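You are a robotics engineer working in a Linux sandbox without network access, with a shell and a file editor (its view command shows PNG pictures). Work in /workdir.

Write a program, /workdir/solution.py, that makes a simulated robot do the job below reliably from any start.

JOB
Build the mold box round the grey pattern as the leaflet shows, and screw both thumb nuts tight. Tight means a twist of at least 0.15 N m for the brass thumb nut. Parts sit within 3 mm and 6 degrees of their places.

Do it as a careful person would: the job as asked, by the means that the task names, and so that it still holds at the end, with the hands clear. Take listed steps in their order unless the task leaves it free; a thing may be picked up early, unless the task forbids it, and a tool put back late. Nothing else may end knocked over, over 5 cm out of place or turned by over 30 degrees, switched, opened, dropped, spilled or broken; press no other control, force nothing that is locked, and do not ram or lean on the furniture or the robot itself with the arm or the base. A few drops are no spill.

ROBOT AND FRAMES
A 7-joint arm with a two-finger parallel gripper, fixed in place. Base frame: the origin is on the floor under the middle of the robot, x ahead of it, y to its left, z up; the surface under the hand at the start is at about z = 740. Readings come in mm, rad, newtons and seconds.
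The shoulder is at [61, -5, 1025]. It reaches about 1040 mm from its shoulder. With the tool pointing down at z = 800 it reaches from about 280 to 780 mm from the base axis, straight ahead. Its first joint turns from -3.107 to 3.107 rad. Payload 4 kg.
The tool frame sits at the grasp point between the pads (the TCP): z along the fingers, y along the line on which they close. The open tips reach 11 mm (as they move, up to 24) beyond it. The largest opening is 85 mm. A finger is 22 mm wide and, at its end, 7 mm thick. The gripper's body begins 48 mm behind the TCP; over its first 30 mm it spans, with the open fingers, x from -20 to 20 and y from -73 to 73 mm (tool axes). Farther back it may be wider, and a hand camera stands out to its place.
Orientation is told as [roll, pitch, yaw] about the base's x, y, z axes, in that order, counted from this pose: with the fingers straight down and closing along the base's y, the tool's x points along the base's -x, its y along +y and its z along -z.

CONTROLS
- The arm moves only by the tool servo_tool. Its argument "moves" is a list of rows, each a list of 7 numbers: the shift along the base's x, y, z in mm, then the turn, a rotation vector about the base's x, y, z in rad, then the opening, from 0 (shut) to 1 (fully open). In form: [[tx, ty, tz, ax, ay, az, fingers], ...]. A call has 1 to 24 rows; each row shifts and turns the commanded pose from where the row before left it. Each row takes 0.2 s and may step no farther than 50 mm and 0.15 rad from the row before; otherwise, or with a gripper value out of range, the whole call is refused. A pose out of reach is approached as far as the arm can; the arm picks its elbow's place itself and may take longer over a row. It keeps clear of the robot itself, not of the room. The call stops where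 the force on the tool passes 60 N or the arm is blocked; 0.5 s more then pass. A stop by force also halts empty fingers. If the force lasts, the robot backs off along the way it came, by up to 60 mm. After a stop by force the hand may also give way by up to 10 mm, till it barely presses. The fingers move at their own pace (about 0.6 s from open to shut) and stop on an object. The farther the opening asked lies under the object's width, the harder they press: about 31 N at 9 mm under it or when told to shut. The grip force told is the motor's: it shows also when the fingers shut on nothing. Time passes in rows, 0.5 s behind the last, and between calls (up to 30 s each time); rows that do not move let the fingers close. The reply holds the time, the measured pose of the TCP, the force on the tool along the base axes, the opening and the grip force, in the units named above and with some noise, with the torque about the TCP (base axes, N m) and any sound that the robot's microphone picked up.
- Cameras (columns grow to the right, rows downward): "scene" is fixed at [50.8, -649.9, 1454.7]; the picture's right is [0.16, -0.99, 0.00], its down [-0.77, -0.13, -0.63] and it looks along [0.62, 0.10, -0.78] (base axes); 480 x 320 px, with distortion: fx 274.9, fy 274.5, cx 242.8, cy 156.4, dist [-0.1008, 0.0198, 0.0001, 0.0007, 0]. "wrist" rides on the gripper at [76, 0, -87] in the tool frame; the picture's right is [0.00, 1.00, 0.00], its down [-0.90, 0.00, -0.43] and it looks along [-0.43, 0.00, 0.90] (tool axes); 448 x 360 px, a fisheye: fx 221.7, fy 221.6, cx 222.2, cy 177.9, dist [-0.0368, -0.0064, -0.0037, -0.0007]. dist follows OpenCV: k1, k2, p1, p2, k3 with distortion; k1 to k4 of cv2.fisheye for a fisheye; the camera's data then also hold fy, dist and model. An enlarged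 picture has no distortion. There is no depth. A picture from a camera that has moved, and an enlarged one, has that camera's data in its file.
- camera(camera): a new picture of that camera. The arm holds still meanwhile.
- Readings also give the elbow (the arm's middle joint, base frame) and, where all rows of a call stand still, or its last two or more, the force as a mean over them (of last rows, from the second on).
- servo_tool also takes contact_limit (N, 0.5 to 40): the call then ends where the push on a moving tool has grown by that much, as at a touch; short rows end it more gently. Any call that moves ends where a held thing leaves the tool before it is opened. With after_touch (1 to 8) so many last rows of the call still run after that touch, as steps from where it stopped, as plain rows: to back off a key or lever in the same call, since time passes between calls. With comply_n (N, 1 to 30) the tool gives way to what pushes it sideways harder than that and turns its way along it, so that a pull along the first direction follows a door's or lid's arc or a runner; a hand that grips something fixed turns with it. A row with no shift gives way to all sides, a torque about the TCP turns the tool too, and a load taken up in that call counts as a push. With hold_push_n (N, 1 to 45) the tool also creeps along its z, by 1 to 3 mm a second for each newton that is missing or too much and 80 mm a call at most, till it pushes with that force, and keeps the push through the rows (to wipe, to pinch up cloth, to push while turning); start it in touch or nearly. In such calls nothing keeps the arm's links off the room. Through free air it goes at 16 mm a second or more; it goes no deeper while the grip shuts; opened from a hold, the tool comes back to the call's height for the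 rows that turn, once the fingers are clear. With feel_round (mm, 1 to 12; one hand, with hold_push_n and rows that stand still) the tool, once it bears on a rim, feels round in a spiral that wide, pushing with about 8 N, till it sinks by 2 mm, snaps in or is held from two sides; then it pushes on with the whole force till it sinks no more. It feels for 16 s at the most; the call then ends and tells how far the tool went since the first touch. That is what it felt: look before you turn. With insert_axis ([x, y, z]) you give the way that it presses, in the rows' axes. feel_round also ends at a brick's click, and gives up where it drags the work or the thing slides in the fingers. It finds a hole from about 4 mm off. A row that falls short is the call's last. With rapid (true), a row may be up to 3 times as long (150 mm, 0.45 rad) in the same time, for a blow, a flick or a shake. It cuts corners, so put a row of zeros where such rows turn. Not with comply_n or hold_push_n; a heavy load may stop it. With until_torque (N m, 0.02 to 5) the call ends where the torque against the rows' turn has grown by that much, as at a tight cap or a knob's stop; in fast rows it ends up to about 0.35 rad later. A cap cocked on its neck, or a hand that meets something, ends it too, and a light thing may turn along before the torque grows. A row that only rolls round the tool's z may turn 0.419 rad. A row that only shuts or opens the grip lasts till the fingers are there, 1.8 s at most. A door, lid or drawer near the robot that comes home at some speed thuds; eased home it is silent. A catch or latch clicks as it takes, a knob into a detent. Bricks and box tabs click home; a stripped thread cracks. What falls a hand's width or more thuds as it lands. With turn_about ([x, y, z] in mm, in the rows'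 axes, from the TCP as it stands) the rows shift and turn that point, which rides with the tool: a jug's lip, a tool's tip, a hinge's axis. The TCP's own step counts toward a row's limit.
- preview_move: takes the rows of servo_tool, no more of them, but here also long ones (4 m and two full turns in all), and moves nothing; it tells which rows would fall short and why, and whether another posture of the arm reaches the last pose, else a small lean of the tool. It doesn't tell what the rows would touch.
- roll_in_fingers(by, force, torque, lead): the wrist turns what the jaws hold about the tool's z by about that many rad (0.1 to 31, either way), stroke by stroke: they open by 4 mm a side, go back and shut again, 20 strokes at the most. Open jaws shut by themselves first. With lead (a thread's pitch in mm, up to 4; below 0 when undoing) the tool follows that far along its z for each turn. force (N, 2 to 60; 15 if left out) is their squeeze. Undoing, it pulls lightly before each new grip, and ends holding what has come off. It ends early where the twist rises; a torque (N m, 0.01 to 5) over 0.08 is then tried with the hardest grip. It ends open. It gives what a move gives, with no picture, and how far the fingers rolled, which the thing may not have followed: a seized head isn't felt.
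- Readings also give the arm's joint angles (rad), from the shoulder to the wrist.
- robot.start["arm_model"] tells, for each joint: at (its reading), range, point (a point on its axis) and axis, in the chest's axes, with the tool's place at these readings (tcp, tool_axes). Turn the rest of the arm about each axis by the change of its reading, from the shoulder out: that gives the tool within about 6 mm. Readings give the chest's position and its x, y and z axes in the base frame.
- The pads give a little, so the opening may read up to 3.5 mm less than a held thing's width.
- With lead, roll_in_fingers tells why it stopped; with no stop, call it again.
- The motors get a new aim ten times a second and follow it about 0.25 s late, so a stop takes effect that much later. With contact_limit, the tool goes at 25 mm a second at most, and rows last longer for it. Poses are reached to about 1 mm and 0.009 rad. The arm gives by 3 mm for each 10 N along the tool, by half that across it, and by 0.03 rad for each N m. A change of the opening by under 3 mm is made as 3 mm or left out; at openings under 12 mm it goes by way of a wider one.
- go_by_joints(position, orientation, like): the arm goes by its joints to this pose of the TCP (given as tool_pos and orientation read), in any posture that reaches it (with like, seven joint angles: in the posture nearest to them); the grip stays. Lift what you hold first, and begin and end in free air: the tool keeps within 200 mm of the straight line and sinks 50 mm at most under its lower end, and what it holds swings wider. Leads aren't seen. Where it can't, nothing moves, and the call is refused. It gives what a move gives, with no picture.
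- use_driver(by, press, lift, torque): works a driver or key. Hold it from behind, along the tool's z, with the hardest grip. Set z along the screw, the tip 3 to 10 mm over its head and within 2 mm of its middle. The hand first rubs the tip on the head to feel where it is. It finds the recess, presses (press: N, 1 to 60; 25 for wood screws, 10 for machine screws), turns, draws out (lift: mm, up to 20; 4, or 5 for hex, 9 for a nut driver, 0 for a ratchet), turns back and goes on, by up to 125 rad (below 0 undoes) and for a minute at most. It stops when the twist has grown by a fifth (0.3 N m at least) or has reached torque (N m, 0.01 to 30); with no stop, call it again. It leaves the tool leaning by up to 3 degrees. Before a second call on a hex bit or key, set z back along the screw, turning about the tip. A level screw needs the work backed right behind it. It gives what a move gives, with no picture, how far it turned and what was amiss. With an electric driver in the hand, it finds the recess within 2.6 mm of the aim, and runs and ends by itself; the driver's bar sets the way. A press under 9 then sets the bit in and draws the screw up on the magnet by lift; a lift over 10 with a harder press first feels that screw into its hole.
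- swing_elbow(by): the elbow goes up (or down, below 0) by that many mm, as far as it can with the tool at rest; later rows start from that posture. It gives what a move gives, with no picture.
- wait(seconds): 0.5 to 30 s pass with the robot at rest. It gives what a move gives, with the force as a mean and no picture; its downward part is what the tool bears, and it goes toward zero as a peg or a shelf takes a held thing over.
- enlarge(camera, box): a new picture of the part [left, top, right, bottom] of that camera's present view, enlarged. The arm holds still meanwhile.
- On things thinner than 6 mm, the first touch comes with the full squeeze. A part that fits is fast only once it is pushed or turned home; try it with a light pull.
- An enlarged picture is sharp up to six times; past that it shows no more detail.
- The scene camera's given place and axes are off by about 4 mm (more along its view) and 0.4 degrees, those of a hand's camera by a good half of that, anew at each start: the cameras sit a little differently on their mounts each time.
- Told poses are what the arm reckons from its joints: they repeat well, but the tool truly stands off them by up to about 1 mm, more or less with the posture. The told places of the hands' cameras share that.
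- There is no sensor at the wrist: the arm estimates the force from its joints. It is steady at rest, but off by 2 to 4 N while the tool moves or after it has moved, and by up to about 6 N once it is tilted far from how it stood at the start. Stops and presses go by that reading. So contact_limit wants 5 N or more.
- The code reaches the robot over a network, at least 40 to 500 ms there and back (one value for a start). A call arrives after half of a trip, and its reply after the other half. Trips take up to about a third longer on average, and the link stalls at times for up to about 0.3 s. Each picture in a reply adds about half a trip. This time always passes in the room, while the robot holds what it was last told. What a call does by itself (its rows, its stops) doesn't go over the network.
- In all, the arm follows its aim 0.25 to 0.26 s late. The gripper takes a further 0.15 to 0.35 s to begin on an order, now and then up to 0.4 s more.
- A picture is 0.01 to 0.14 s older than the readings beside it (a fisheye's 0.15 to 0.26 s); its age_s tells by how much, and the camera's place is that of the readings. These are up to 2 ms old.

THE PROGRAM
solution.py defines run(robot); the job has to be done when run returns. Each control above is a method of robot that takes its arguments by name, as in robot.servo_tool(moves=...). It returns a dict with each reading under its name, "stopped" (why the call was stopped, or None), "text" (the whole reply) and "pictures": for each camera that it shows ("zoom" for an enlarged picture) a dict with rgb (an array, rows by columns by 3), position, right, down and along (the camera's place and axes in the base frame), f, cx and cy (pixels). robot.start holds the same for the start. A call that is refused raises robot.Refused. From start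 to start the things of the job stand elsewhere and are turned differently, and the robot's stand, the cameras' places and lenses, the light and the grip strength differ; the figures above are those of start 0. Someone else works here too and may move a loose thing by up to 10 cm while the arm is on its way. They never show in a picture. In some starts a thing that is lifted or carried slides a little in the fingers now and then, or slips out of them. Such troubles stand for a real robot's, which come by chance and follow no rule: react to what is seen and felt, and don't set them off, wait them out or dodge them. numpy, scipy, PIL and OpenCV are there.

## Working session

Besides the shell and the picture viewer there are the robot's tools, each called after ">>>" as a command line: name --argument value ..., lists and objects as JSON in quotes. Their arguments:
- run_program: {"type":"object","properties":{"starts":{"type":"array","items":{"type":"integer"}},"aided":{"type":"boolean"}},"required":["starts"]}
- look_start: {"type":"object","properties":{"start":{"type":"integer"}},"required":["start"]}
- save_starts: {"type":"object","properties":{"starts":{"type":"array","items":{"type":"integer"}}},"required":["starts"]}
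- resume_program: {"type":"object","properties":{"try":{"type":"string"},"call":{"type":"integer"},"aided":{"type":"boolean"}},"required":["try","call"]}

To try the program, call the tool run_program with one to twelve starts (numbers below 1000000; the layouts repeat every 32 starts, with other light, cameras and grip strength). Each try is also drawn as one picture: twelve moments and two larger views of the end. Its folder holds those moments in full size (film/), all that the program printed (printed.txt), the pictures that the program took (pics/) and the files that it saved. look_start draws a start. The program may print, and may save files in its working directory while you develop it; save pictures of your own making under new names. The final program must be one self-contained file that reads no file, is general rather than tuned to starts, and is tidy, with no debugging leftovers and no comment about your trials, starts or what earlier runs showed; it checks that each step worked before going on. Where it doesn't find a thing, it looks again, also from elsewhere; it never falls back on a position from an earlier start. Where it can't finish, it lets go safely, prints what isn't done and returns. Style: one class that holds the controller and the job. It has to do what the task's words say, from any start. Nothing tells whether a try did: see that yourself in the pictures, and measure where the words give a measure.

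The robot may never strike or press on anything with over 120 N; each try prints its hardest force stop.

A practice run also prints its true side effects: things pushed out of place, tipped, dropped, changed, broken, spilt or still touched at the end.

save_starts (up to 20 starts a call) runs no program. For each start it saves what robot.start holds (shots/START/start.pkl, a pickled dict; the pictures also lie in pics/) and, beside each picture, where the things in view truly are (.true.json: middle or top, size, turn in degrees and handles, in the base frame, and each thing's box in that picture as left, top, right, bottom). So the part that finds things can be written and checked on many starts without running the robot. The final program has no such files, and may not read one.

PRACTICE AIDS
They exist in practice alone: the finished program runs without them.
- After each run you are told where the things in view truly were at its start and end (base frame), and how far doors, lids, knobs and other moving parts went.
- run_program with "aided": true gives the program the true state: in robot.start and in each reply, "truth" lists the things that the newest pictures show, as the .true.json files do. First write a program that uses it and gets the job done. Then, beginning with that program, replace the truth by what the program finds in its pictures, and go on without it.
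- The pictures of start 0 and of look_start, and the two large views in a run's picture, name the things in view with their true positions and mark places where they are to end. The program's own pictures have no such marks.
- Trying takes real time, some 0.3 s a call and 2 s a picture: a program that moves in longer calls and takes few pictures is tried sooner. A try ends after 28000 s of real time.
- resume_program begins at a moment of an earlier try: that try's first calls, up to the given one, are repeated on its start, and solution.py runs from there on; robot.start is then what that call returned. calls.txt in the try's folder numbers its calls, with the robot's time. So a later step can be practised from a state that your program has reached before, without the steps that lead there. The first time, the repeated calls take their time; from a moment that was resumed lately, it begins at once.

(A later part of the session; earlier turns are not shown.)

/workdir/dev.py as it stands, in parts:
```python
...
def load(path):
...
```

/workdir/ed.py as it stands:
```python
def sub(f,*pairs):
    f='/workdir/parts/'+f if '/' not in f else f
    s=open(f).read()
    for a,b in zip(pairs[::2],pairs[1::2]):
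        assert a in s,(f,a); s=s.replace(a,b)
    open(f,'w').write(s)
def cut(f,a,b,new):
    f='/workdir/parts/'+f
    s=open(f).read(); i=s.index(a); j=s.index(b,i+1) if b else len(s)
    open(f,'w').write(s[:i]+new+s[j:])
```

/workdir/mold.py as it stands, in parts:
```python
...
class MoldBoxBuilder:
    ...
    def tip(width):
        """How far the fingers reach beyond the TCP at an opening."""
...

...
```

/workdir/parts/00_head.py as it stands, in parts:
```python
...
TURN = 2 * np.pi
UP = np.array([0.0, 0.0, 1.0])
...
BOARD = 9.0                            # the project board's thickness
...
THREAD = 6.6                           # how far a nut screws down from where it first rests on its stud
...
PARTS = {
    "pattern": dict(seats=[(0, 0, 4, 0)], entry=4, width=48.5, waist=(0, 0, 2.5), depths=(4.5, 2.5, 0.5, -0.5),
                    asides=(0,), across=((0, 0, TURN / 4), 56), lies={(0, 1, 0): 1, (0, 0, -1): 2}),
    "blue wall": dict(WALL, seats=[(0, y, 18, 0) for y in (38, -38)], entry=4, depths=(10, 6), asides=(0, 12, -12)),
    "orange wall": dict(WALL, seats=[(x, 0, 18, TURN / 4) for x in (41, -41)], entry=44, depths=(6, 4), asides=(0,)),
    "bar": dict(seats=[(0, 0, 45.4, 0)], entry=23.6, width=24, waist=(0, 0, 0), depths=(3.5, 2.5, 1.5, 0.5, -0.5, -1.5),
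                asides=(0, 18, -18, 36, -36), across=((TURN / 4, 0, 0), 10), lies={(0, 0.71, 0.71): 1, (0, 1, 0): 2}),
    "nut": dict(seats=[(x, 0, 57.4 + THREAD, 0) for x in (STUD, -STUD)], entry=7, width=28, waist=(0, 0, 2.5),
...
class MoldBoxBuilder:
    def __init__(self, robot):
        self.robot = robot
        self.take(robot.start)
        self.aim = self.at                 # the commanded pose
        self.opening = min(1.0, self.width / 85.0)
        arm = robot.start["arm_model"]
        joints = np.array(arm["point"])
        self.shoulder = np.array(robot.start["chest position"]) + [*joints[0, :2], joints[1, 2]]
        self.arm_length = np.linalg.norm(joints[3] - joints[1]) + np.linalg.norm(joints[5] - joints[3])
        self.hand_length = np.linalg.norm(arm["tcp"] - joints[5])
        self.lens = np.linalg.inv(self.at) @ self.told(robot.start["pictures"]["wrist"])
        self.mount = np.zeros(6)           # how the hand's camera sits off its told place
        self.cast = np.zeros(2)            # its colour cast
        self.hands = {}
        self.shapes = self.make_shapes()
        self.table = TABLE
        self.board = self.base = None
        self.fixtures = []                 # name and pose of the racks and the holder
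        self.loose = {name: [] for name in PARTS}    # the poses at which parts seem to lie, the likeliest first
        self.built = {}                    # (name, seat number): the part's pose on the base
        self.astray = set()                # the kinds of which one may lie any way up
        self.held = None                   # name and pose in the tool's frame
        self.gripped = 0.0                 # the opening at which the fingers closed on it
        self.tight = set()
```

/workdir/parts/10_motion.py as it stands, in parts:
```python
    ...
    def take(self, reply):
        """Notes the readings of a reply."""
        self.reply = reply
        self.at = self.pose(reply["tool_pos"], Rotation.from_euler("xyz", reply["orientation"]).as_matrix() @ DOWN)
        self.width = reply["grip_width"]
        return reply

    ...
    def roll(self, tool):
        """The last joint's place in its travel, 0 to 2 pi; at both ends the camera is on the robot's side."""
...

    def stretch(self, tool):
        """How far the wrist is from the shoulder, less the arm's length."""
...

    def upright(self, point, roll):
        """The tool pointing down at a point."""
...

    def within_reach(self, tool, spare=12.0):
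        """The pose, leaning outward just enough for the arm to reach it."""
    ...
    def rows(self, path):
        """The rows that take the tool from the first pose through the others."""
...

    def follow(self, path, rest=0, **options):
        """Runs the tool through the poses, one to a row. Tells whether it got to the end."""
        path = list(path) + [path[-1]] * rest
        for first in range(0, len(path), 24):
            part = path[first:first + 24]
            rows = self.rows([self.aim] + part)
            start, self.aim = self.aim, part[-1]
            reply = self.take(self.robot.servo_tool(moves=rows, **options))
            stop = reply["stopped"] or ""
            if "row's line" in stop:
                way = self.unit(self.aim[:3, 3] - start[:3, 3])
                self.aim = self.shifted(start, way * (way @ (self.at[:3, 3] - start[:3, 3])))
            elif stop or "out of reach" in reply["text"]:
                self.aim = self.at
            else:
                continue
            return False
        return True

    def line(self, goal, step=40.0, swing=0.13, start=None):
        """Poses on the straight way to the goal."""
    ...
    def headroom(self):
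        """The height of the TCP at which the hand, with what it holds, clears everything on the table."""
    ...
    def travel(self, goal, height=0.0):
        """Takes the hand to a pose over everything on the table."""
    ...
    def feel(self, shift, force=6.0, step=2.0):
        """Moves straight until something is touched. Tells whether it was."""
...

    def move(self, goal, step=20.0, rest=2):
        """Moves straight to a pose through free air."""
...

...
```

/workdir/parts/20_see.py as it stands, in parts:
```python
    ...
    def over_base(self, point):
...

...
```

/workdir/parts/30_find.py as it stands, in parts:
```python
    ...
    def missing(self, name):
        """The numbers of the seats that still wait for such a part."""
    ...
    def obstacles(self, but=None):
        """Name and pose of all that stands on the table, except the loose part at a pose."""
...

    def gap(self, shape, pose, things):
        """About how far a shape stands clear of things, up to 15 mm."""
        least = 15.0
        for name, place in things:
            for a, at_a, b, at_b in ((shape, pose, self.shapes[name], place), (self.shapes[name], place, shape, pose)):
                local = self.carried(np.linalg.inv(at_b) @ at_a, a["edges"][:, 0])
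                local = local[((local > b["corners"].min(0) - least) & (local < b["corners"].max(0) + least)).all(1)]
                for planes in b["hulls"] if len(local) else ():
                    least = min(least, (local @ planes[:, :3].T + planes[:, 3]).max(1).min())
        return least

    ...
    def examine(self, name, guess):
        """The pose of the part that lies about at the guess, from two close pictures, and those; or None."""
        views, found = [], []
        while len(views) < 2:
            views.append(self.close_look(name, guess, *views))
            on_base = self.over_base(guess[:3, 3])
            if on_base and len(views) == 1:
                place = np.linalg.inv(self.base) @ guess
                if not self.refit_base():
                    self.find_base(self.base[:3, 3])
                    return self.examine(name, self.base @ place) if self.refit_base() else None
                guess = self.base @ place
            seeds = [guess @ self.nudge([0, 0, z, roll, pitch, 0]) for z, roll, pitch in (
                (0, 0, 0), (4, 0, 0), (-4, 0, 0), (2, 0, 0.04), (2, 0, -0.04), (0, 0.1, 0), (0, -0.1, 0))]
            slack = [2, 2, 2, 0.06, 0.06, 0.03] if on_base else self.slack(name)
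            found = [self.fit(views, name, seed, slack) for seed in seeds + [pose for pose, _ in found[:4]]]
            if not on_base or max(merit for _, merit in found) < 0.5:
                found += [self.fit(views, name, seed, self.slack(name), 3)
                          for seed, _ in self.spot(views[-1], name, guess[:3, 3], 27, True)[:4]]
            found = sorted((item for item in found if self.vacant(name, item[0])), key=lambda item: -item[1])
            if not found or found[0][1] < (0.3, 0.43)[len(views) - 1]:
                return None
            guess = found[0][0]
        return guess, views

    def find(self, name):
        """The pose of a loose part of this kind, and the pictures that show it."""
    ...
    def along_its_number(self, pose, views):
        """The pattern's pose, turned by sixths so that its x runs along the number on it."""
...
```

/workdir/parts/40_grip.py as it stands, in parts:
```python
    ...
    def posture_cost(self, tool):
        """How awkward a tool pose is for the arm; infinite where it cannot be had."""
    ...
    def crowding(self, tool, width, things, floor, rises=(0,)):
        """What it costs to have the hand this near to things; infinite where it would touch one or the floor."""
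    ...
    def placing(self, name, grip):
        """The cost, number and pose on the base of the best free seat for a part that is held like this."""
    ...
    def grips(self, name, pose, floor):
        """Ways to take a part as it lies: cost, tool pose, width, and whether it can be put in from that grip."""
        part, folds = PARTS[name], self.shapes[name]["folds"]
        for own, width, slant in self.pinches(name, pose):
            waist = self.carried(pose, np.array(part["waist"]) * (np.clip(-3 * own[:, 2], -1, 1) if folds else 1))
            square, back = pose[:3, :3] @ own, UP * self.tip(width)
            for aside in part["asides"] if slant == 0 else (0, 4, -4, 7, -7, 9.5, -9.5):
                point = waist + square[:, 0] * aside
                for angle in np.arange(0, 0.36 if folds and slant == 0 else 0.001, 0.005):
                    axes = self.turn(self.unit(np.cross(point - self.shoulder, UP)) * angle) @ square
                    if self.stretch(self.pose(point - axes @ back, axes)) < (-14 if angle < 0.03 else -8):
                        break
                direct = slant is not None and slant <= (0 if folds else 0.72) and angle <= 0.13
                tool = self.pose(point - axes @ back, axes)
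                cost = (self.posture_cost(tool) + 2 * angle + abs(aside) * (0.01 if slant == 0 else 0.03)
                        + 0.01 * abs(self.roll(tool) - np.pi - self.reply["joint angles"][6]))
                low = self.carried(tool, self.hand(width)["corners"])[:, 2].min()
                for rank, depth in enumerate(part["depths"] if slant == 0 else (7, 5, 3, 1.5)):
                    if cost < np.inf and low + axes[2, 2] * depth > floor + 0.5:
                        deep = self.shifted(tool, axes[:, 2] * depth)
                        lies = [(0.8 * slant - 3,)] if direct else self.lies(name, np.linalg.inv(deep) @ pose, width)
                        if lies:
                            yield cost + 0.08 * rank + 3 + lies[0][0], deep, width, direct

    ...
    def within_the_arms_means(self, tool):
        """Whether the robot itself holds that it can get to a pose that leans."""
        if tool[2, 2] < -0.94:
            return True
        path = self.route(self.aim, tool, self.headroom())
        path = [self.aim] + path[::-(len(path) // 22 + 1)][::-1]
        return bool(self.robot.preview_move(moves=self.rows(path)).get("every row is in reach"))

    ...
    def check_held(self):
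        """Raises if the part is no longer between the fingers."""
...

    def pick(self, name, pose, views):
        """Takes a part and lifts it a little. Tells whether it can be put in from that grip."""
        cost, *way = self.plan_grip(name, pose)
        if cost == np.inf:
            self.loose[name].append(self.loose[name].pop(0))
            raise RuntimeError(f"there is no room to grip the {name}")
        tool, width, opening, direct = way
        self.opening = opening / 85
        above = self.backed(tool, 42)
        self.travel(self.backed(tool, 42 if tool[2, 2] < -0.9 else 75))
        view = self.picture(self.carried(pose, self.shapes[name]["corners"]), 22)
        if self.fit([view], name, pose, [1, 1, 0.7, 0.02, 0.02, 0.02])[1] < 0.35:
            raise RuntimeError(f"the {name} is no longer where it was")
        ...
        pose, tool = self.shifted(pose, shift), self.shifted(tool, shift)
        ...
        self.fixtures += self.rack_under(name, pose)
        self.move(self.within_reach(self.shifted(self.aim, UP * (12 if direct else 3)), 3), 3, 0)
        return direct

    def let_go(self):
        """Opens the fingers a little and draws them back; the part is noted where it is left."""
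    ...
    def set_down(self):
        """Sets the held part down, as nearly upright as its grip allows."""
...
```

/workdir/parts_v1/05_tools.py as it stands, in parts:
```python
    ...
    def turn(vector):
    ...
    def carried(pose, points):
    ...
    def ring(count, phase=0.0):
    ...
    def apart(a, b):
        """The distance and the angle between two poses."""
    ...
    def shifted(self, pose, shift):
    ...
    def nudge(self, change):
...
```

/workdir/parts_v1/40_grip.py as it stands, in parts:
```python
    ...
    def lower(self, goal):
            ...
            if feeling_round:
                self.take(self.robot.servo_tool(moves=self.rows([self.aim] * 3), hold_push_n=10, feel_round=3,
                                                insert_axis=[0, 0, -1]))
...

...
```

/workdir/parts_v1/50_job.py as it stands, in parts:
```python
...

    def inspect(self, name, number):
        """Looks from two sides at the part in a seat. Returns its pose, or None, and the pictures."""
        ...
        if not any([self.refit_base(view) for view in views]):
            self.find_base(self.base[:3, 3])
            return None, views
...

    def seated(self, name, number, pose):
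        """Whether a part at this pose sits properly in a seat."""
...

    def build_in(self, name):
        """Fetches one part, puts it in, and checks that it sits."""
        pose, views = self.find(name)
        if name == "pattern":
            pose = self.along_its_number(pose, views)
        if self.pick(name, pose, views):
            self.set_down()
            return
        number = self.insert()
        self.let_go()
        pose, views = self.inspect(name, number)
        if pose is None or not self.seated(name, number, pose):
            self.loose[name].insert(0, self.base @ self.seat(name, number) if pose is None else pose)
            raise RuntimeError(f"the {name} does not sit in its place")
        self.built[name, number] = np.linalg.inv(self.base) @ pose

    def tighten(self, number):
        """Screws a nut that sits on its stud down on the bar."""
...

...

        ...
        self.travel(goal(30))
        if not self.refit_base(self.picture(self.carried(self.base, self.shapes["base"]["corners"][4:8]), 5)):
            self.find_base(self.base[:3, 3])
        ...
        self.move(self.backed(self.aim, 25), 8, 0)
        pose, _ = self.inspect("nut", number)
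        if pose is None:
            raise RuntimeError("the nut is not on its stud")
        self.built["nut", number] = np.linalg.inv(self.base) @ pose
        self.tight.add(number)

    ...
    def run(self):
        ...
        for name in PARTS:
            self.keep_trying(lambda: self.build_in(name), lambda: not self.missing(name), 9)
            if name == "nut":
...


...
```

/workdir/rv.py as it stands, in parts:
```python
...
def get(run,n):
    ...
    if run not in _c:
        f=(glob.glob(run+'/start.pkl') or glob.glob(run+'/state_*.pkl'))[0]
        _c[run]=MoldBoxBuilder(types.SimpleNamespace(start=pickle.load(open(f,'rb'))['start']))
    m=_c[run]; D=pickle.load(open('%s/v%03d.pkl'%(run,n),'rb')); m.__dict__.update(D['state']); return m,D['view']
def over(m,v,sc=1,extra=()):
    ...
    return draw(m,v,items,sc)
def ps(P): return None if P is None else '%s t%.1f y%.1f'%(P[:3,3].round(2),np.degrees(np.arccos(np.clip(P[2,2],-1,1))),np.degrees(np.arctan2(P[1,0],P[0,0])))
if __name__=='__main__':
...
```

```bash
cd /workdir && cat build.sh && cat > parts/45_insert.py <<'E'

    # ------------------------------------------------------------------ putting a part in

    def refit_grip(self):
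        """Measures how the part sits in the fingers, in which it may have slid or turned."""
        name, grip = self.held
        view = self.picture(self.carried(self.at @ grip, self.shapes[name]["corners"]), 25)
        pivot = self.pose([0, 0, self.tip(self.width) - 6])
        fits = []
        for x, z, pitch in product((0, 3, -3, 7, -7), (0, 3, 7), (0, 0.07, -0.07, 0.17, -0.17)):
            seed = view["tool"] @ pivot @ self.nudge([x, 0, z, 0, pitch, 0]) @ np.linalg.inv(pivot) @ grip
            pose, merit = self.fit([view], name, seed, [2, 0.5, 0.8, 0.03, 0.03, 0.01], 1.5, view["tool"][:3, :3])
            gap, angle = self.apart(pose, view["tool"] @ grip)
            fits.append((merit - 0.006 * gap - 0.3 * angle, pose))
        merit, pose = max(fits, key=lambda item: item[0])
        if merit < 0.35:
            raise RuntimeError(f"the {name} is not seen to sit in the fingers as it should")
        self.held = (name, np.linalg.inv(view["tool"]) @ pose)

    def lower(self, goal):
        """Lowers the held part by feel, feeling round where it stands on a rim. Tells whether it went home."""
        for feeling_round in (False, True, True):
            if feeling_round:
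                self.take(self.robot.servo_tool(moves=self.rows([self.aim] * 3), hold_push_n=10, feel_round=3,
                                                insert_axis=[0, 0, -1]))
                self.aim = self.at
                self.check_held()
            self.feel(UP * min(goal[2, 3] - 5 - self.aim[2, 3], -3), 8)
            self.check_held()
            if self.at[2, 3] - goal[2, 3] < 1.5:
                return True
        return False

    def insert(self):
        """Carries the held part to the base, puts it into a free seat and lets go."""
        name = self.held[0]
        entry = PARTS[name]["entry"]
        for _ in range(4):
            cost, _, seat = self.placing(name, self.held[1])
            if cost == np.inf:
                raise RuntimeError(f"the {name} cannot be put in as it is held")

            def goal(rise=0.0):
                return self.shifted(self.base @ seat @ np.linalg.inv(self.held[1]), UP * rise)

            self.travel(self.within_reach(goal(max(self.headroom() - goal()[2, 3], entry + 16)), 5))
            self.refit_grip()
            if not self.refit_base():
                self.find_base(self.base[:3, 3])
                continue
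            self.move(self.within_reach(goal(self.aim[2, 3] - goal()[2, 3]), 5), rest=0)
            if not self.follow(self.line(goal(entry + 6), 5), 2, contact_limit=12):
                self.check_held()
                self.loose[name].insert(0, self.base @ seat)
                raise RuntimeError(f"something is in the way of the {name}")
            self.refit_grip()
            if not self.refit_base():
                continue
            self.align(goal(entry + 3))
            if self.lower(goal()):
                self.let_go()
                return
            self.move(self.shifted(self.at, UP * (goal(entry + 8)[2, 3] - self.at[2, 3])), 4, 0)
        raise RuntimeError(f"the {name} does not go in")
E
python - <<'E'
from ed import *
cut('50_job.py','    def inspect(','    def seated(','')
cut('50_job.py','    def build_in(','    def tighten(','''    def build_in(self, name):
        """Takes one part of a kind a step on: turns it upright, puts it in, or sees that it sits."""
        pose, views = self.find(name)
        for number in self.missing(name):
            if self.seated(name, number, pose):
                self.built[name, number] = np.linalg.inv(self.base) @ self.loose[name].pop(0)
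                return
        if name == "pattern":
            pose = self.along_its_number(pose, views)
        if self.pick(name, pose, views):
            self.insert()
        else:
            self.set_down()

''')
sub('50_job.py','''self.refit_base(self.picture(self.carried(self.base, self.shapes["base"]["corners"][4:8]), 5))''','self.refit_base()',
'''        pose, _ = self.inspect("nut", number)
        if pose is None:
            raise RuntimeError("the nut is not on its stud")
        self.built["nut", number] = np.linalg.inv(self.base) @ pose
''','''        seat = self.built.pop(("nut", number))
        seen = self.examine("nut", self.base @ self.shifted(self.seat("nut", number), -UP * THREAD))
        self.built["nut", number] = np.linalg.inv(self.base) @ seen[0] if seen else seat
        if not seen:
            raise RuntimeError("the nut is not on its stud")
''','not self.missing(name), 9)','not self.missing(name), 16)')
sub('00_head.py','        self.hands = {}\n','        self.hands, self.ups = {}, {}\n')
E
cat > tracer.py <<'E'
"""dev only: logging subclass"""
import sys,time,pickle,copy,traceback,types; sys.path.insert(0,'/workdir')
import numpy as np, cv2
np.set_printoptions(precision=2,suppress=True,linewidth=220)
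SKIP=('log','robot','shapes','hands','reply','ups','T')
def make(Base):
  class T(Base):
    def __init__(s,robot,resume=None):
        s.log=open('log.txt','w',buffering=1); s.nv=0; s.calls=0; s.T=robot.start.get('truth'); s.fits=[]
        outer=s
        if resume: D=pickle.load(open(resume,'rb'))
        class R:
            def __getattr__(_,k):
                if k=='start' and resume: return D['start']
                f=getattr(robot,k)
                if not callable(f) or k=='Refused': return f
                def g(**kw):
                    outer.calls+=1; r=f(**kw)
                    if k=='enlarge': outer.T=r.get('truth')
                    if k=='preview_move' and r.get('every row is in reach'): pass
                    elif k=='servo_tool' and r.get('stopped') and 'feel_round' not in kw:
                        outer.p('  stop',r['stopped'][8:60] if 'as was asked' not in r['stopped'] else 'touch',r.get('tool_pos'),r.get('force'))
                    elif k not in('servo_tool','enlarge') or 'feel_round' in kw or 'out of reach' in r['text']:
                        outer.p('  <%s>'%k,[l[:170] for l in r['text'].split('\n') if l and not l.startswith(('t:','force','ft_t','mean f','tool_pos','orient','joint','elbow','chest','grip_'))],r.get('tool_pos'))
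                    return r
                return g
        super().__init__(R())
        pickle.dump(dict(start=s.robot.start),open('start.pkl','wb'))
        if resume:
            s.__dict__.update(D['state']); s.take(robot.start)
    def p(s,*a): print('%4d %4.0f'%(s.calls,getattr(s,'reply',{}).get('t',0)),*a,file=s.log)
    def ps(s,P):
        if P is None: return None
        return '%s t%.1f y%.1f'%(P[:3,3].round(1),np.degrees(np.arccos(np.clip(P[2,2],-1,1))),np.degrees(np.arctan2(P[1,0],P[0,0])))
    def err(s,n,P,axes=None):
        c=[t for t in s.T or [] if all(w in t['name'] for w in n.split())]
        if not c: return ''
        t=min(c,key=lambda t:np.linalg.norm(t['centre']-P[:3,3])); e=P[:3,3]-t['centre']+[0,0,24*(n=='base')]
        f=360/(s.shapes[n]['folds'] or 1e9)
        return 'ERR %s y%.1f tilt %s'%(e if axes is None else e@axes,(np.degrees(np.arctan2(P[1,0],P[0,0]))-t['yaw']+f/2)%f-f/2,t['tilt'])
    def picture(s,*a):
        v=super().picture(*a); s.nv+=1; v['id']=s.nv
        pickle.dump(dict(view=dict(v,truth=s.T),state=s.state()),open('v%03d.pkl'%s.nv,'wb')); return v
    def state(s): return copy.deepcopy({k:getattr(s,k) for k in s.__dict__ if k not in SKIP})
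    def snap(s,tag):
        pickle.dump(dict(state=s.state(),start=s.robot.start),open('state_%d_%s.pkl'%(s.calls,tag.replace(' ','_')),'wb'))
    def find_base(s,a): super().find_base(a); s.p('find_base',a.round(),s.ps(s.base))
    def calibrate(s): super().calibrate(); s.p('calibrated',s.ps(s.base),'table %.2f'%s.table,s.mount*[1,1,1,1e3,1e3,1e3],s.cast,s.err('base',s.base))
    def survey(s,*a): super().survey(*a); s.p('survey',{k:[P[:2,3].round().astype(int).tolist() for P in v[:3]] for k,v in s.loose.items()})
    def build_in(s,n): s.snap(n); s.p('=== build',n,time.strftime('%H:%M:%S')); super().build_in(n)
    def tighten(s,n): s.snap('tighten%d'%n); s.p('=== tighten',n); super().tighten(n)
    def examine(s,n,g):
        t=time.process_time(); r=super().examine(n,g); t='%.0fs'%(time.process_time()-t)
        if not r: s.p('examine FAILED',n,s.nv,g[:3,3].round(),'%.2f'%max(s.fits[-8:]),t)
        else: s.p('examine',n,[v['id'] for v in r[1]],'onbase '+s.ps(np.linalg.inv(s.base)@r[0]) if s.over_base(r[0][:3,3]) else s.ps(r[0]),'%.2f'%s.fit(r[1],n,r[0],[.01]*3+[1e-4]*3)[1],s.err(n,r[0]),t)
        return r
    def plan_grip(s,n,P):
        t=time.process_time(); r=super().plan_grip(n,P)
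        if r[0]==np.inf: s.p('plan NONE',s.ps(P)); return r
        g=np.linalg.inv(r[1])@P
        s.p('plan %.2f'%r[0],s.ps(r[1]),'roll %.2f str %.0f'%(s.roll(r[1]),s.stretch(r[1])),r[2],r[3],bool(r[4]),'grip',s.ps(g),'%.1fs'%(time.process_time()-t)); return r
    def pick(s,*a): r=super().pick(*a); s.p('picked w',s.width,s.ps(s.held[1])); return r
    def fit(s,*a,**k): r=super().fit(*a,**k); s.fits.append(r[1]); del s.fits[:-80]; return r
    def refit_grip(s):
        try: super().refit_grip()
        finally: s.p('grip',s.nv,s.held[1][:3,3],'ax',s.held[1][:2,2].round(3)*1000,'%.2f'%max(s.fits[-75:]),s.err(s.held[0],s.at@s.held[1],s.at[:3,:3]))
    def refit_base(s): r=super().refit_base(); s.p('base',s.nv,s.base[:2,3].round(2),'%.2f'%np.degrees(np.arctan2(s.base[1,0],s.base[0,0])),'%.2f'%max(s.fits[-3:]),s.err('base',s.base,s.at[:3,:3])); return r
    def align(s,g): c=s.calls; super().align(g); s.p('align',(s.calls-c)//2,(s.at-g)[:3,3],'%.1f mrad'%(1e3*s.apart(s.at,g)[1]),'roll %.2f str %.0f'%(s.roll(g),s.stretch(g)))
    def lower(s,g): s.p('goal',g[:3,3]); r=super().lower(g); s.p('lower',r,(s.at-g)[:3,3]); return r
    def choose_rest(s,*a): t=time.process_time(); r=super().choose_rest(*a); s.p('rest at',s.ps(r),'%.1fs'%(time.process_time()-t)); return r
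    def recover(s): s.p('!!! recover',sys.exc_info()[1]); super().recover()
  return T
E
sed -i 's#parts/00_head.py.*>#parts/*.py >#' build.sh; cat build.sh; sh build.sh
cat > t11.py <<'E'
from rv import *
import time
def st(run,f):
    D=pickle.load(open('runs/%s/%s'%(run,f),'rb')); m=MoldBoxBuilder(types.SimpleNamespace(start=D['start'])); m.__dict__.update(D['state']); m.within_the_arms_means=lambda t:True; return m
def chain(m,n,P):
    m.loose[n][:1]=[P]
    for k in range(4):
        t=time.time(); r=m.plan_grip(n,P)
        if r[0]==np.inf: print('  none',ps(P)); return
        g=np.linalg.inv(r[1])@P
        print('  ',ps(P),'-> %.2f'%r[0],'tool',ps(r[1]),'roll %.1f cam up %.2f'%(m.roll(r[1]),r[1][2,0]),r[2:],'grip',g[:3,3].round(1),'%.1fs'%(time.time()-t))
        if r[4]: return
        m.held=(n,g); m.gripped=r[2]; m.at=m.aim=m.shifted(r[1],UP*3); m.loose[n].pop(0)
        t=time.time(); P=m.choose_rest(n,g); m.held=None
        if P is None: print('  no rest'); return
        T=P@np.linalg.inv(g); print('      rest tool',ps(T),'roll %.1f cam up %.2f'%(m.roll(T),T[2,0]),'%.1fs'%(time.time()-t)); m.loose[n].insert(0,P)
if __name__=='__main__':
    m=st('012_start4','state_244_nut.pkl'); print('nut flipped'); chain(m,'nut',m.pose([48,-423,748],m.turn([np.pi,0,0])))
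    m=st('012_start5',glob.glob('runs/012_start5/state_165*')[0].split('/')[-1]); print('wall flat'); m.loose['blue wall']=[]; chain(m,'blue wall',m.pose([325,-443,751.5],m.turn(UP*np.radians(-127))@m.turn([np.pi/2,0,0])))
    m=st('012_start9','state_23_pattern.pkl'); print('pattern flipped'); chain(m,'pattern',m.pose([610,-216,757],m.turn([np.pi,0,0])))
    m=st('012_start9','state_23_pattern.pkl'); print('cone flipped'); chain(m,'cone',m.pose([265,-434,758],m.turn([np.pi,0,0])))
    m=st('012_start9','state_229_bar.pkl'); print('bar edge'); chain(m,'bar',m.pose([550,-522,761],m.turn(UP*.78)@m.turn([np.pi/2,0,0])))
E
OMP_NUM_THREADS=1 python t11.py
```

```text
cd /workdir; cat parts/*.py > mold.py
cd /workdir; cat parts/*.py > mold.py
nut flipped
   [  48. -423.  748.] t180.0 y0.0 -> 7.61 tool [  60.09 -416.02  764.29] t126.0 y-150.0 roll 1.5 cam up 0.81 (28, 41, np.False_) grip [-5.  -0.  20.9] 0.5s
      rest tool [  53.89 -451.15  767.79] t144.0 y-150.0 roll 2.4 cam up -0.59 0.9s
   [  68.   -443.    753.84] t90.0 y-60.0 -> 1.20 tool [  81.96 -434.94  763.73] t126.0 y-150.0 roll 1.4 cam up 0.81 (28, 41, np.True_) grip [ 1.5 -0.  18.9] 0.3s
wall flat
  none [ 325.  -443.   751.5] t90.0 y-127.0
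pattern flipped
   [ 610. -216.  757.] t180.0 y0.0 -> 7.25 tool [ 602.94 -211.92  770.37] t126.0 y-30.0 roll 2.9 cam up 0.81 (56, 69, False) grip [-6.   0.  14.5] 0.4s
      rest tool [ 620.61 -207.86  781.59] t144.0 y37.5 roll 3.9 cam up -0.59 1.1s
   [ 610.   -216.    773.44] t90.0 y127.5 -> 4.60 tool [ 599.4  -224.14  788.39] t144.0 y-142.5 roll 1.4 cam up -0.59 (56, 69, False) grip [-2. -0. 20.] 0.2s
      rest tool [ 600.9  -204.14  770.38] t126.0 y-52.5 roll 2.2 cam up 0.81 0.9s
   [ 610.   -216.    757.02] t0.0 y-82.5 -> 0.07 tool [ 610.   -216.    776.42] t180.0 y-22.5 roll 3.1 cam up 0.00 (48.5, 61.5, np.True_) grip [ 0.  -0.  19.4] 0.0s
cone flipped
   [ 265. -434.  758.] t180.0 y0.0 -> 8.46 tool [ 255.54 -424.54  763.37] t126.0 y-45.0 roll 3.9 cam up 0.81 (36, 49, np.False_) grip [ 3.5 -0.  14. ] 0.9s
      rest tool [ 247.06 -418.96  771.4 ] t144.0 y-67.5 roll 3.1 cam up -0.59 1.3s
   [ 245.   -414.    758.02] t90.0 y22.5 -> 4.54 tool [ 236.4  -393.23  771.06] t144.0 y-67.5 roll 3.1 cam up 0.59 (36, 49, np.False_) grip [10.5  0.  23.8] 0.2s
      rest tool [ 235.78 -423.22  779.49] t126.0 y-135.0 roll 2.4 cam up -0.81 1.1s
   [ 245.   -414.    757.02] t0.0 y0.0 -> 0.02 tool [ 245.   -414.    786.14] t180.0 y-45.0 roll 3.5 cam up -0.00 (36, 49, np.True_) grip [ 0.   0.  29.1] 0.0s
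bar edge
   [ 550. -522.  761.] t90.0 y44.7 -> 9.06 tool [ 550.   -522.    778.39] t180.0 y44.7 roll 4.7 cam up -0.00 (10, 23, False) grip [ 0.  -0.  17.4] 0.1s
      rest tool [ 450.   -582.    778.41] t180.0 y-45.3 roll 3.3 cam up -0.00 2.8s
   [ 450.   -582.    761.02] t90.0 y-45.3 -> 9.02 tool [ 450.   -582.    778.41] t180.0 y-45.3 roll 3.3 cam up -0.00 (10, 23, False) grip [-0.  -0.  17.4] 0.0s
      rest tool [ 450.   -582.    778.41] t180.0 y-45.3 roll 3.3 cam up -0.00 2.2s
   [ 450.   -582.    761.02] t90.0 y-45.3 -> 9.02 tool [ 450.   -582.    778.41] t180.0 y-45.3 roll 3.3 cam up -0.00 (10, 23, False) grip [-0.   0.  17.4] 0.0s
      rest tool [ 450.   -582.    778.41] t180.0 y-45.3 roll 3.3 cam up -0.00 2.3s
   [ 450.   -582.    761.02] t90.0 y-45.3 -> 9.02 tool [ 450.   -582.    778.41] t180.0 y-45.3 roll 3.3 cam up -0.00 (10, 23, False) grip [ 0.   0.  17.4] 0.0s
      rest tool [ 450.   -582.    778.41] t180.0 y-45.3 roll 3.3 cam up -0.00 2.3s
```

```bash
cd /workdir && python - <<'E'
from ed import *
sub('00_head.py','''asides=(0, 18, -18, 36, -36), across=((TURN / 4, 0, 0), 10), lies={(0, 0.71, 0.71): 1, (0, 1, 0): 2}),''','''asides=(0, 18, -18, 36, -36), lies={}),''')
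sub('30_find.py','''    def gap(self, shape, pose, things):
        """About how far a shape stands clear of things, up to 15 mm."""
        least = 15.0
''','''    def gap(self, shape, pose, things, least=15.0):
        """About how far a shape stands clear of things, if that is less than a given distance."""
''')
sub('40_grip.py','''    def pick(self, name, pose, views):
        """Takes a part and lifts it a little. Tells whether it can be put in from that grip."""
        cost, *way = self.plan_grip(name, pose)
        if cost == np.inf:
            self.loose[name].append(self.loose[name].pop(0))
            raise RuntimeError(f"there is no room to grip the {name}")
        tool, width, opening, direct = way
''','''    def draw_out(self, name, pose):
        """Draws a part that cannot be gripped as it lies into the open, with the fingertips on its top."""
        shape, things = self.shapes[name], self.obstacles(pose)
        heights = self.carried(pose, shape["corners"])[:, 2]
        edge = [("board", self.board)] * bool(heights.min() < self.table + BOARD - 3)
        ways = []
        for way in self.ring(16) * 40:
            gaps = [self.gap(shape, self.shifted(pose, way * share), things + edge, 50) for share in (0, 0.1, 0.3, 0.6, 1)]
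            for roll in np.arange(1.4, 5, 0.4):
                tools = [self.within_reach(self.upright(np.r_[pose[:2, 3], pose[2, 3] + self.tip(0) + 2] + way * share, roll))
                         for share in (0, 0.5, 1)]
                cost = max(self.crowding(tool, 0, things, self.table) + self.posture_cost(tool) for tool in tools)
                ways.append((10 * cost + 10 * (gaps[0] - min(gaps)) - gaps[-1] + 0.3 * abs(way @ pose[:3, 0]), tools[0], way))
        cost, tool, way = min(ways, key=lambda item: item[0])
        if cost == np.inf:
            self.loose[name].append(self.loose[name].pop(0))
            raise RuntimeError(f"there is no room to grip the {name}")
        self.opening = 0.0
        self.astray.add(name)
        self.travel(self.within_reach(self.shifted(tool, UP * (heights.max() - pose[2, 3] + 8)), 5))
        if self.feel(UP * (tool[2, 3] - 6 - self.aim[2, 3]), step=1.5):
            self.follow(self.line(self.shifted(self.aim, way), 3), hold_push_n=6)
            self.aim = self.at
            self.loose[name][0] = self.shifted(pose, way)
        self.move(self.within_reach(self.shifted(self.aim, UP * 25), 5), 8, 0)

    def pick(self, name, pose, views, tool, width, opening):
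        """Takes a part and lifts it a little."""
''','''UP * (12 if direct else 3)), 3), 3, 0)
        return direct
''','''UP * 3), 3), 3, 0)
''')
sub('45_insert.py','''        entry = PARTS[name]["entry"]
''','''        entry = PARTS[name]["entry"]
        self.move(self.within_reach(self.shifted(self.aim, UP * 9), 3), 3, 0)
''')
sub('50_job.py','''        if self.pick(name, pose, views):
            self.insert()
''','''        cost, *way = self.plan_grip(name, pose)
        if cost == np.inf:
            self.draw_out(name, pose)
            return
        self.pick(name, pose, views, *way[:3])
        if way[3]:
            self.insert()
''')
sub('/workdir/tracer.py','''    def recover(s)''','''    def draw_out(s,n,P): s.p('draw_out',n); super().draw_out(n,P); s.p('drawn to',s.ps(s.loose[n][0]))
    def recover(s)''')
E
sh build.sh; cat > t12.py <<'E'
from t11 import *
m=st('012_start5',glob.glob('runs/012_start5/state_165*')[0].split('/')[-1]); print('wall flat'); m.loose['blue wall']=[]; chain(m,'blue wall',m.pose([300,-415,742.5],m.turn(UP*np.radians(-127))@m.turn([np.pi/2,0,0])))
m=st('012_start9','state_56_blue_wall.pkl'); print('wall flat'); chain(m,'blue wall',m.pose([668,-372,751.5],m.turn(UP*np.radians(-127))@m.turn([np.pi/2,0,0])))
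m=st('012_start9','state_120_orange_wall.pkl'); print('wall flat'); chain(m,'orange wall',m.pose([300,-640,751.5],m.turn(UP*np.radians(-45))@m.turn([np.pi/2,0,0])))
E
OMP_NUM_THREADS=1 python t12.py
```

```text
wall flat
  none [ 300.  -415.   742.5] t90.0 y-127.0
wall flat
   [ 668.  -372.   751.5] t90.0 y-127.0 -> 9.29 tool [ 668.   -372.    772.11] t180.0 y53.0 roll 4.6 cam up 0.00 (44, 57, False) grip [-0.  -0.  20.6] 0.1s
      rest tool [ 668.   -372.    772.12] t180.0 y-14.5 roll 3.4 cam up 0.00 1.7s
   [ 668.   -372.    751.52] t90.0 y165.5 -> 9.26 tool [ 668.   -372.    772.12] t180.0 y-14.5 roll 3.4 cam up 0.00 (44, 57, False) grip [-0.   0.  20.6] 0.0s
      rest tool [ 668.   -372.    772.12] t180.0 y-14.5 roll 3.4 cam up 0.00 1.6s
   [ 668.   -372.    751.52] t90.0 y165.5 -> 9.26 tool [ 668.   -372.    772.12] t180.0 y-14.5 roll 3.4 cam up 0.00 (44, 57, False) grip [ 0.   0.  20.6] 0.0s
      rest tool [ 668.   -372.    772.12] t180.0 y-14.5 roll 3.4 cam up 0.00 1.6s
   [ 668.   -372.    751.52] t90.0 y165.5 -> 9.26 tool [ 668.   -372.    772.12] t180.0 y-14.5 roll 3.4 cam up 0.00 (44, 57, False) grip [ 0.   0.  20.6] 0.0s
      rest tool [ 668.   -372.    772.12] t180.0 y-14.5 roll 3.4 cam up 0.00 1.6s
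wall flat
   [ 300.  -640.   751.5] t90.0 y-45.0 -> 9.26 tool [ 300.   -640.    772.11] t180.0 y-45.0 roll 3.6 cam up -0.00 (44, 57, False) grip [-0.   0.  20.6] 0.1s
      rest tool [ 300.   -640.    772.12] t180.0 y-45.0 roll 3.6 cam up -0.00 1.5s
   [ 300.   -640.    751.52] t90.0 y-45.0 -> 9.26 tool [ 300.   -640.    772.12] t180.0 y-45.0 roll 3.6 cam up -0.00 (44, 57, False) grip [ 0.   0.  20.6] 0.0s
      rest tool [ 300.   -640.    772.12] t180.0 y-45.0 roll 3.6 cam up -0.00 1.6s
   [ 300.   -640.    751.52] t90.0 y-45.0 -> 9.26 tool [ 300.   -640.    772.12] t180.0 y-45.0 roll 3.6 cam up -0.00 (44, 57, False) grip [ 0.   0.  20.6] 0.0s
      rest tool [ 300.   -640.    772.12] t180.0 y-45.0 roll 3.6 cam up -0.00 1.6s
   [ 300.   -640.    751.52] t90.0 y-45.0 -> 9.26 tool [ 300.   -640.    772.12] t180.0 y-45.0 roll 3.6 cam up -0.00 (44, 57, False) grip [ 0.   0.  20.6] 0.0s
      rest tool [ 300.   -640.    772.12] t180.0 y-45.0 roll 3.6 cam up -0.00 1.6s
```

```bash
cd /workdir && python - <<'E'
from ed import *
sub('40_grip.py','9.5, -9.5','9.7, -9.7','(7, 5, 3, 1.5)','(7, 5, 3, 1.3)')
E
sh build.sh; OMP_NUM_THREADS=1 python t12.py
```

```text
wall flat
  none [ 300.  -415.   742.5] t90.0 y-127.0
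wall flat
   [ 668.  -372.   751.5] t90.0 y-127.0 -> 7.91 tool [ 650.92 -394.67  774.04] t144.0 y53.0 roll 4.9 cam up 0.59 (44, 57, False) grip [ 9.7 -0.  34.9] 0.1s
      rest tool [ 673.64 -350.18  833.4 ] t126.0 y75.5 roll 4.6 cam up -0.81 1.0s
   [ 668.   -372.    805.02] t90.0 y-77.5 -> 4.12 tool [ 640.9  -364.99  839.18] t126.0 y-14.5 roll 3.6 cam up 0.81 (5, 18, np.False_) grip [-11.2   0.   42.7] 0.1s
      rest tool [ 676.55 -338.92  799.01] t144.0 y75.5 roll 4.7 cam up -0.59 0.8s
   [ 668.   -372.    771.02] t0.0 y75.5 -> 0.09 tool [ 668.   -372.    799.31] t180.0 y-104.5 roll 1.9 cam up -0.00 (5, 18, np.True_) grip [ 0.   0.  28.3] 0.0s
wall flat
   [ 300.  -640.   751.5] t90.0 y-45.0 -> 7.66 tool [ 275.16 -615.16  771.58] t126.0 y-45.0 roll 3.8 cam up 0.81 (44, 57, False) grip [ 4.4 -0.  40.2] 0.1s
      rest tool [ 279.92 -640.    837.15] t144.0 y-180.0 roll 1.5 cam up -0.59 1.0s
   [ 300.   -640.    802.02] t90.0 y-165.9 -> 4.14 tool [ 300.   -612.01  836.18] t126.0 y-90.0 roll 2.6 cam up 0.81 (5, 18, np.False_) grip [-11.2   0.   42.7] 0.1s
      rest tool [ 265.84 -640.    799.01] t144.0 y-180.0 roll 1.5 cam up -0.59 0.8s
   [ 300.   -640.    771.02] t0.0 y0.0 -> 0.09 tool [ 300.   -640.    803.31] t180.0 y0.0 roll 4.4 cam up -0.00 (5, 18, np.True_) grip [ 0.   0.  32.3] 0.0s
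```

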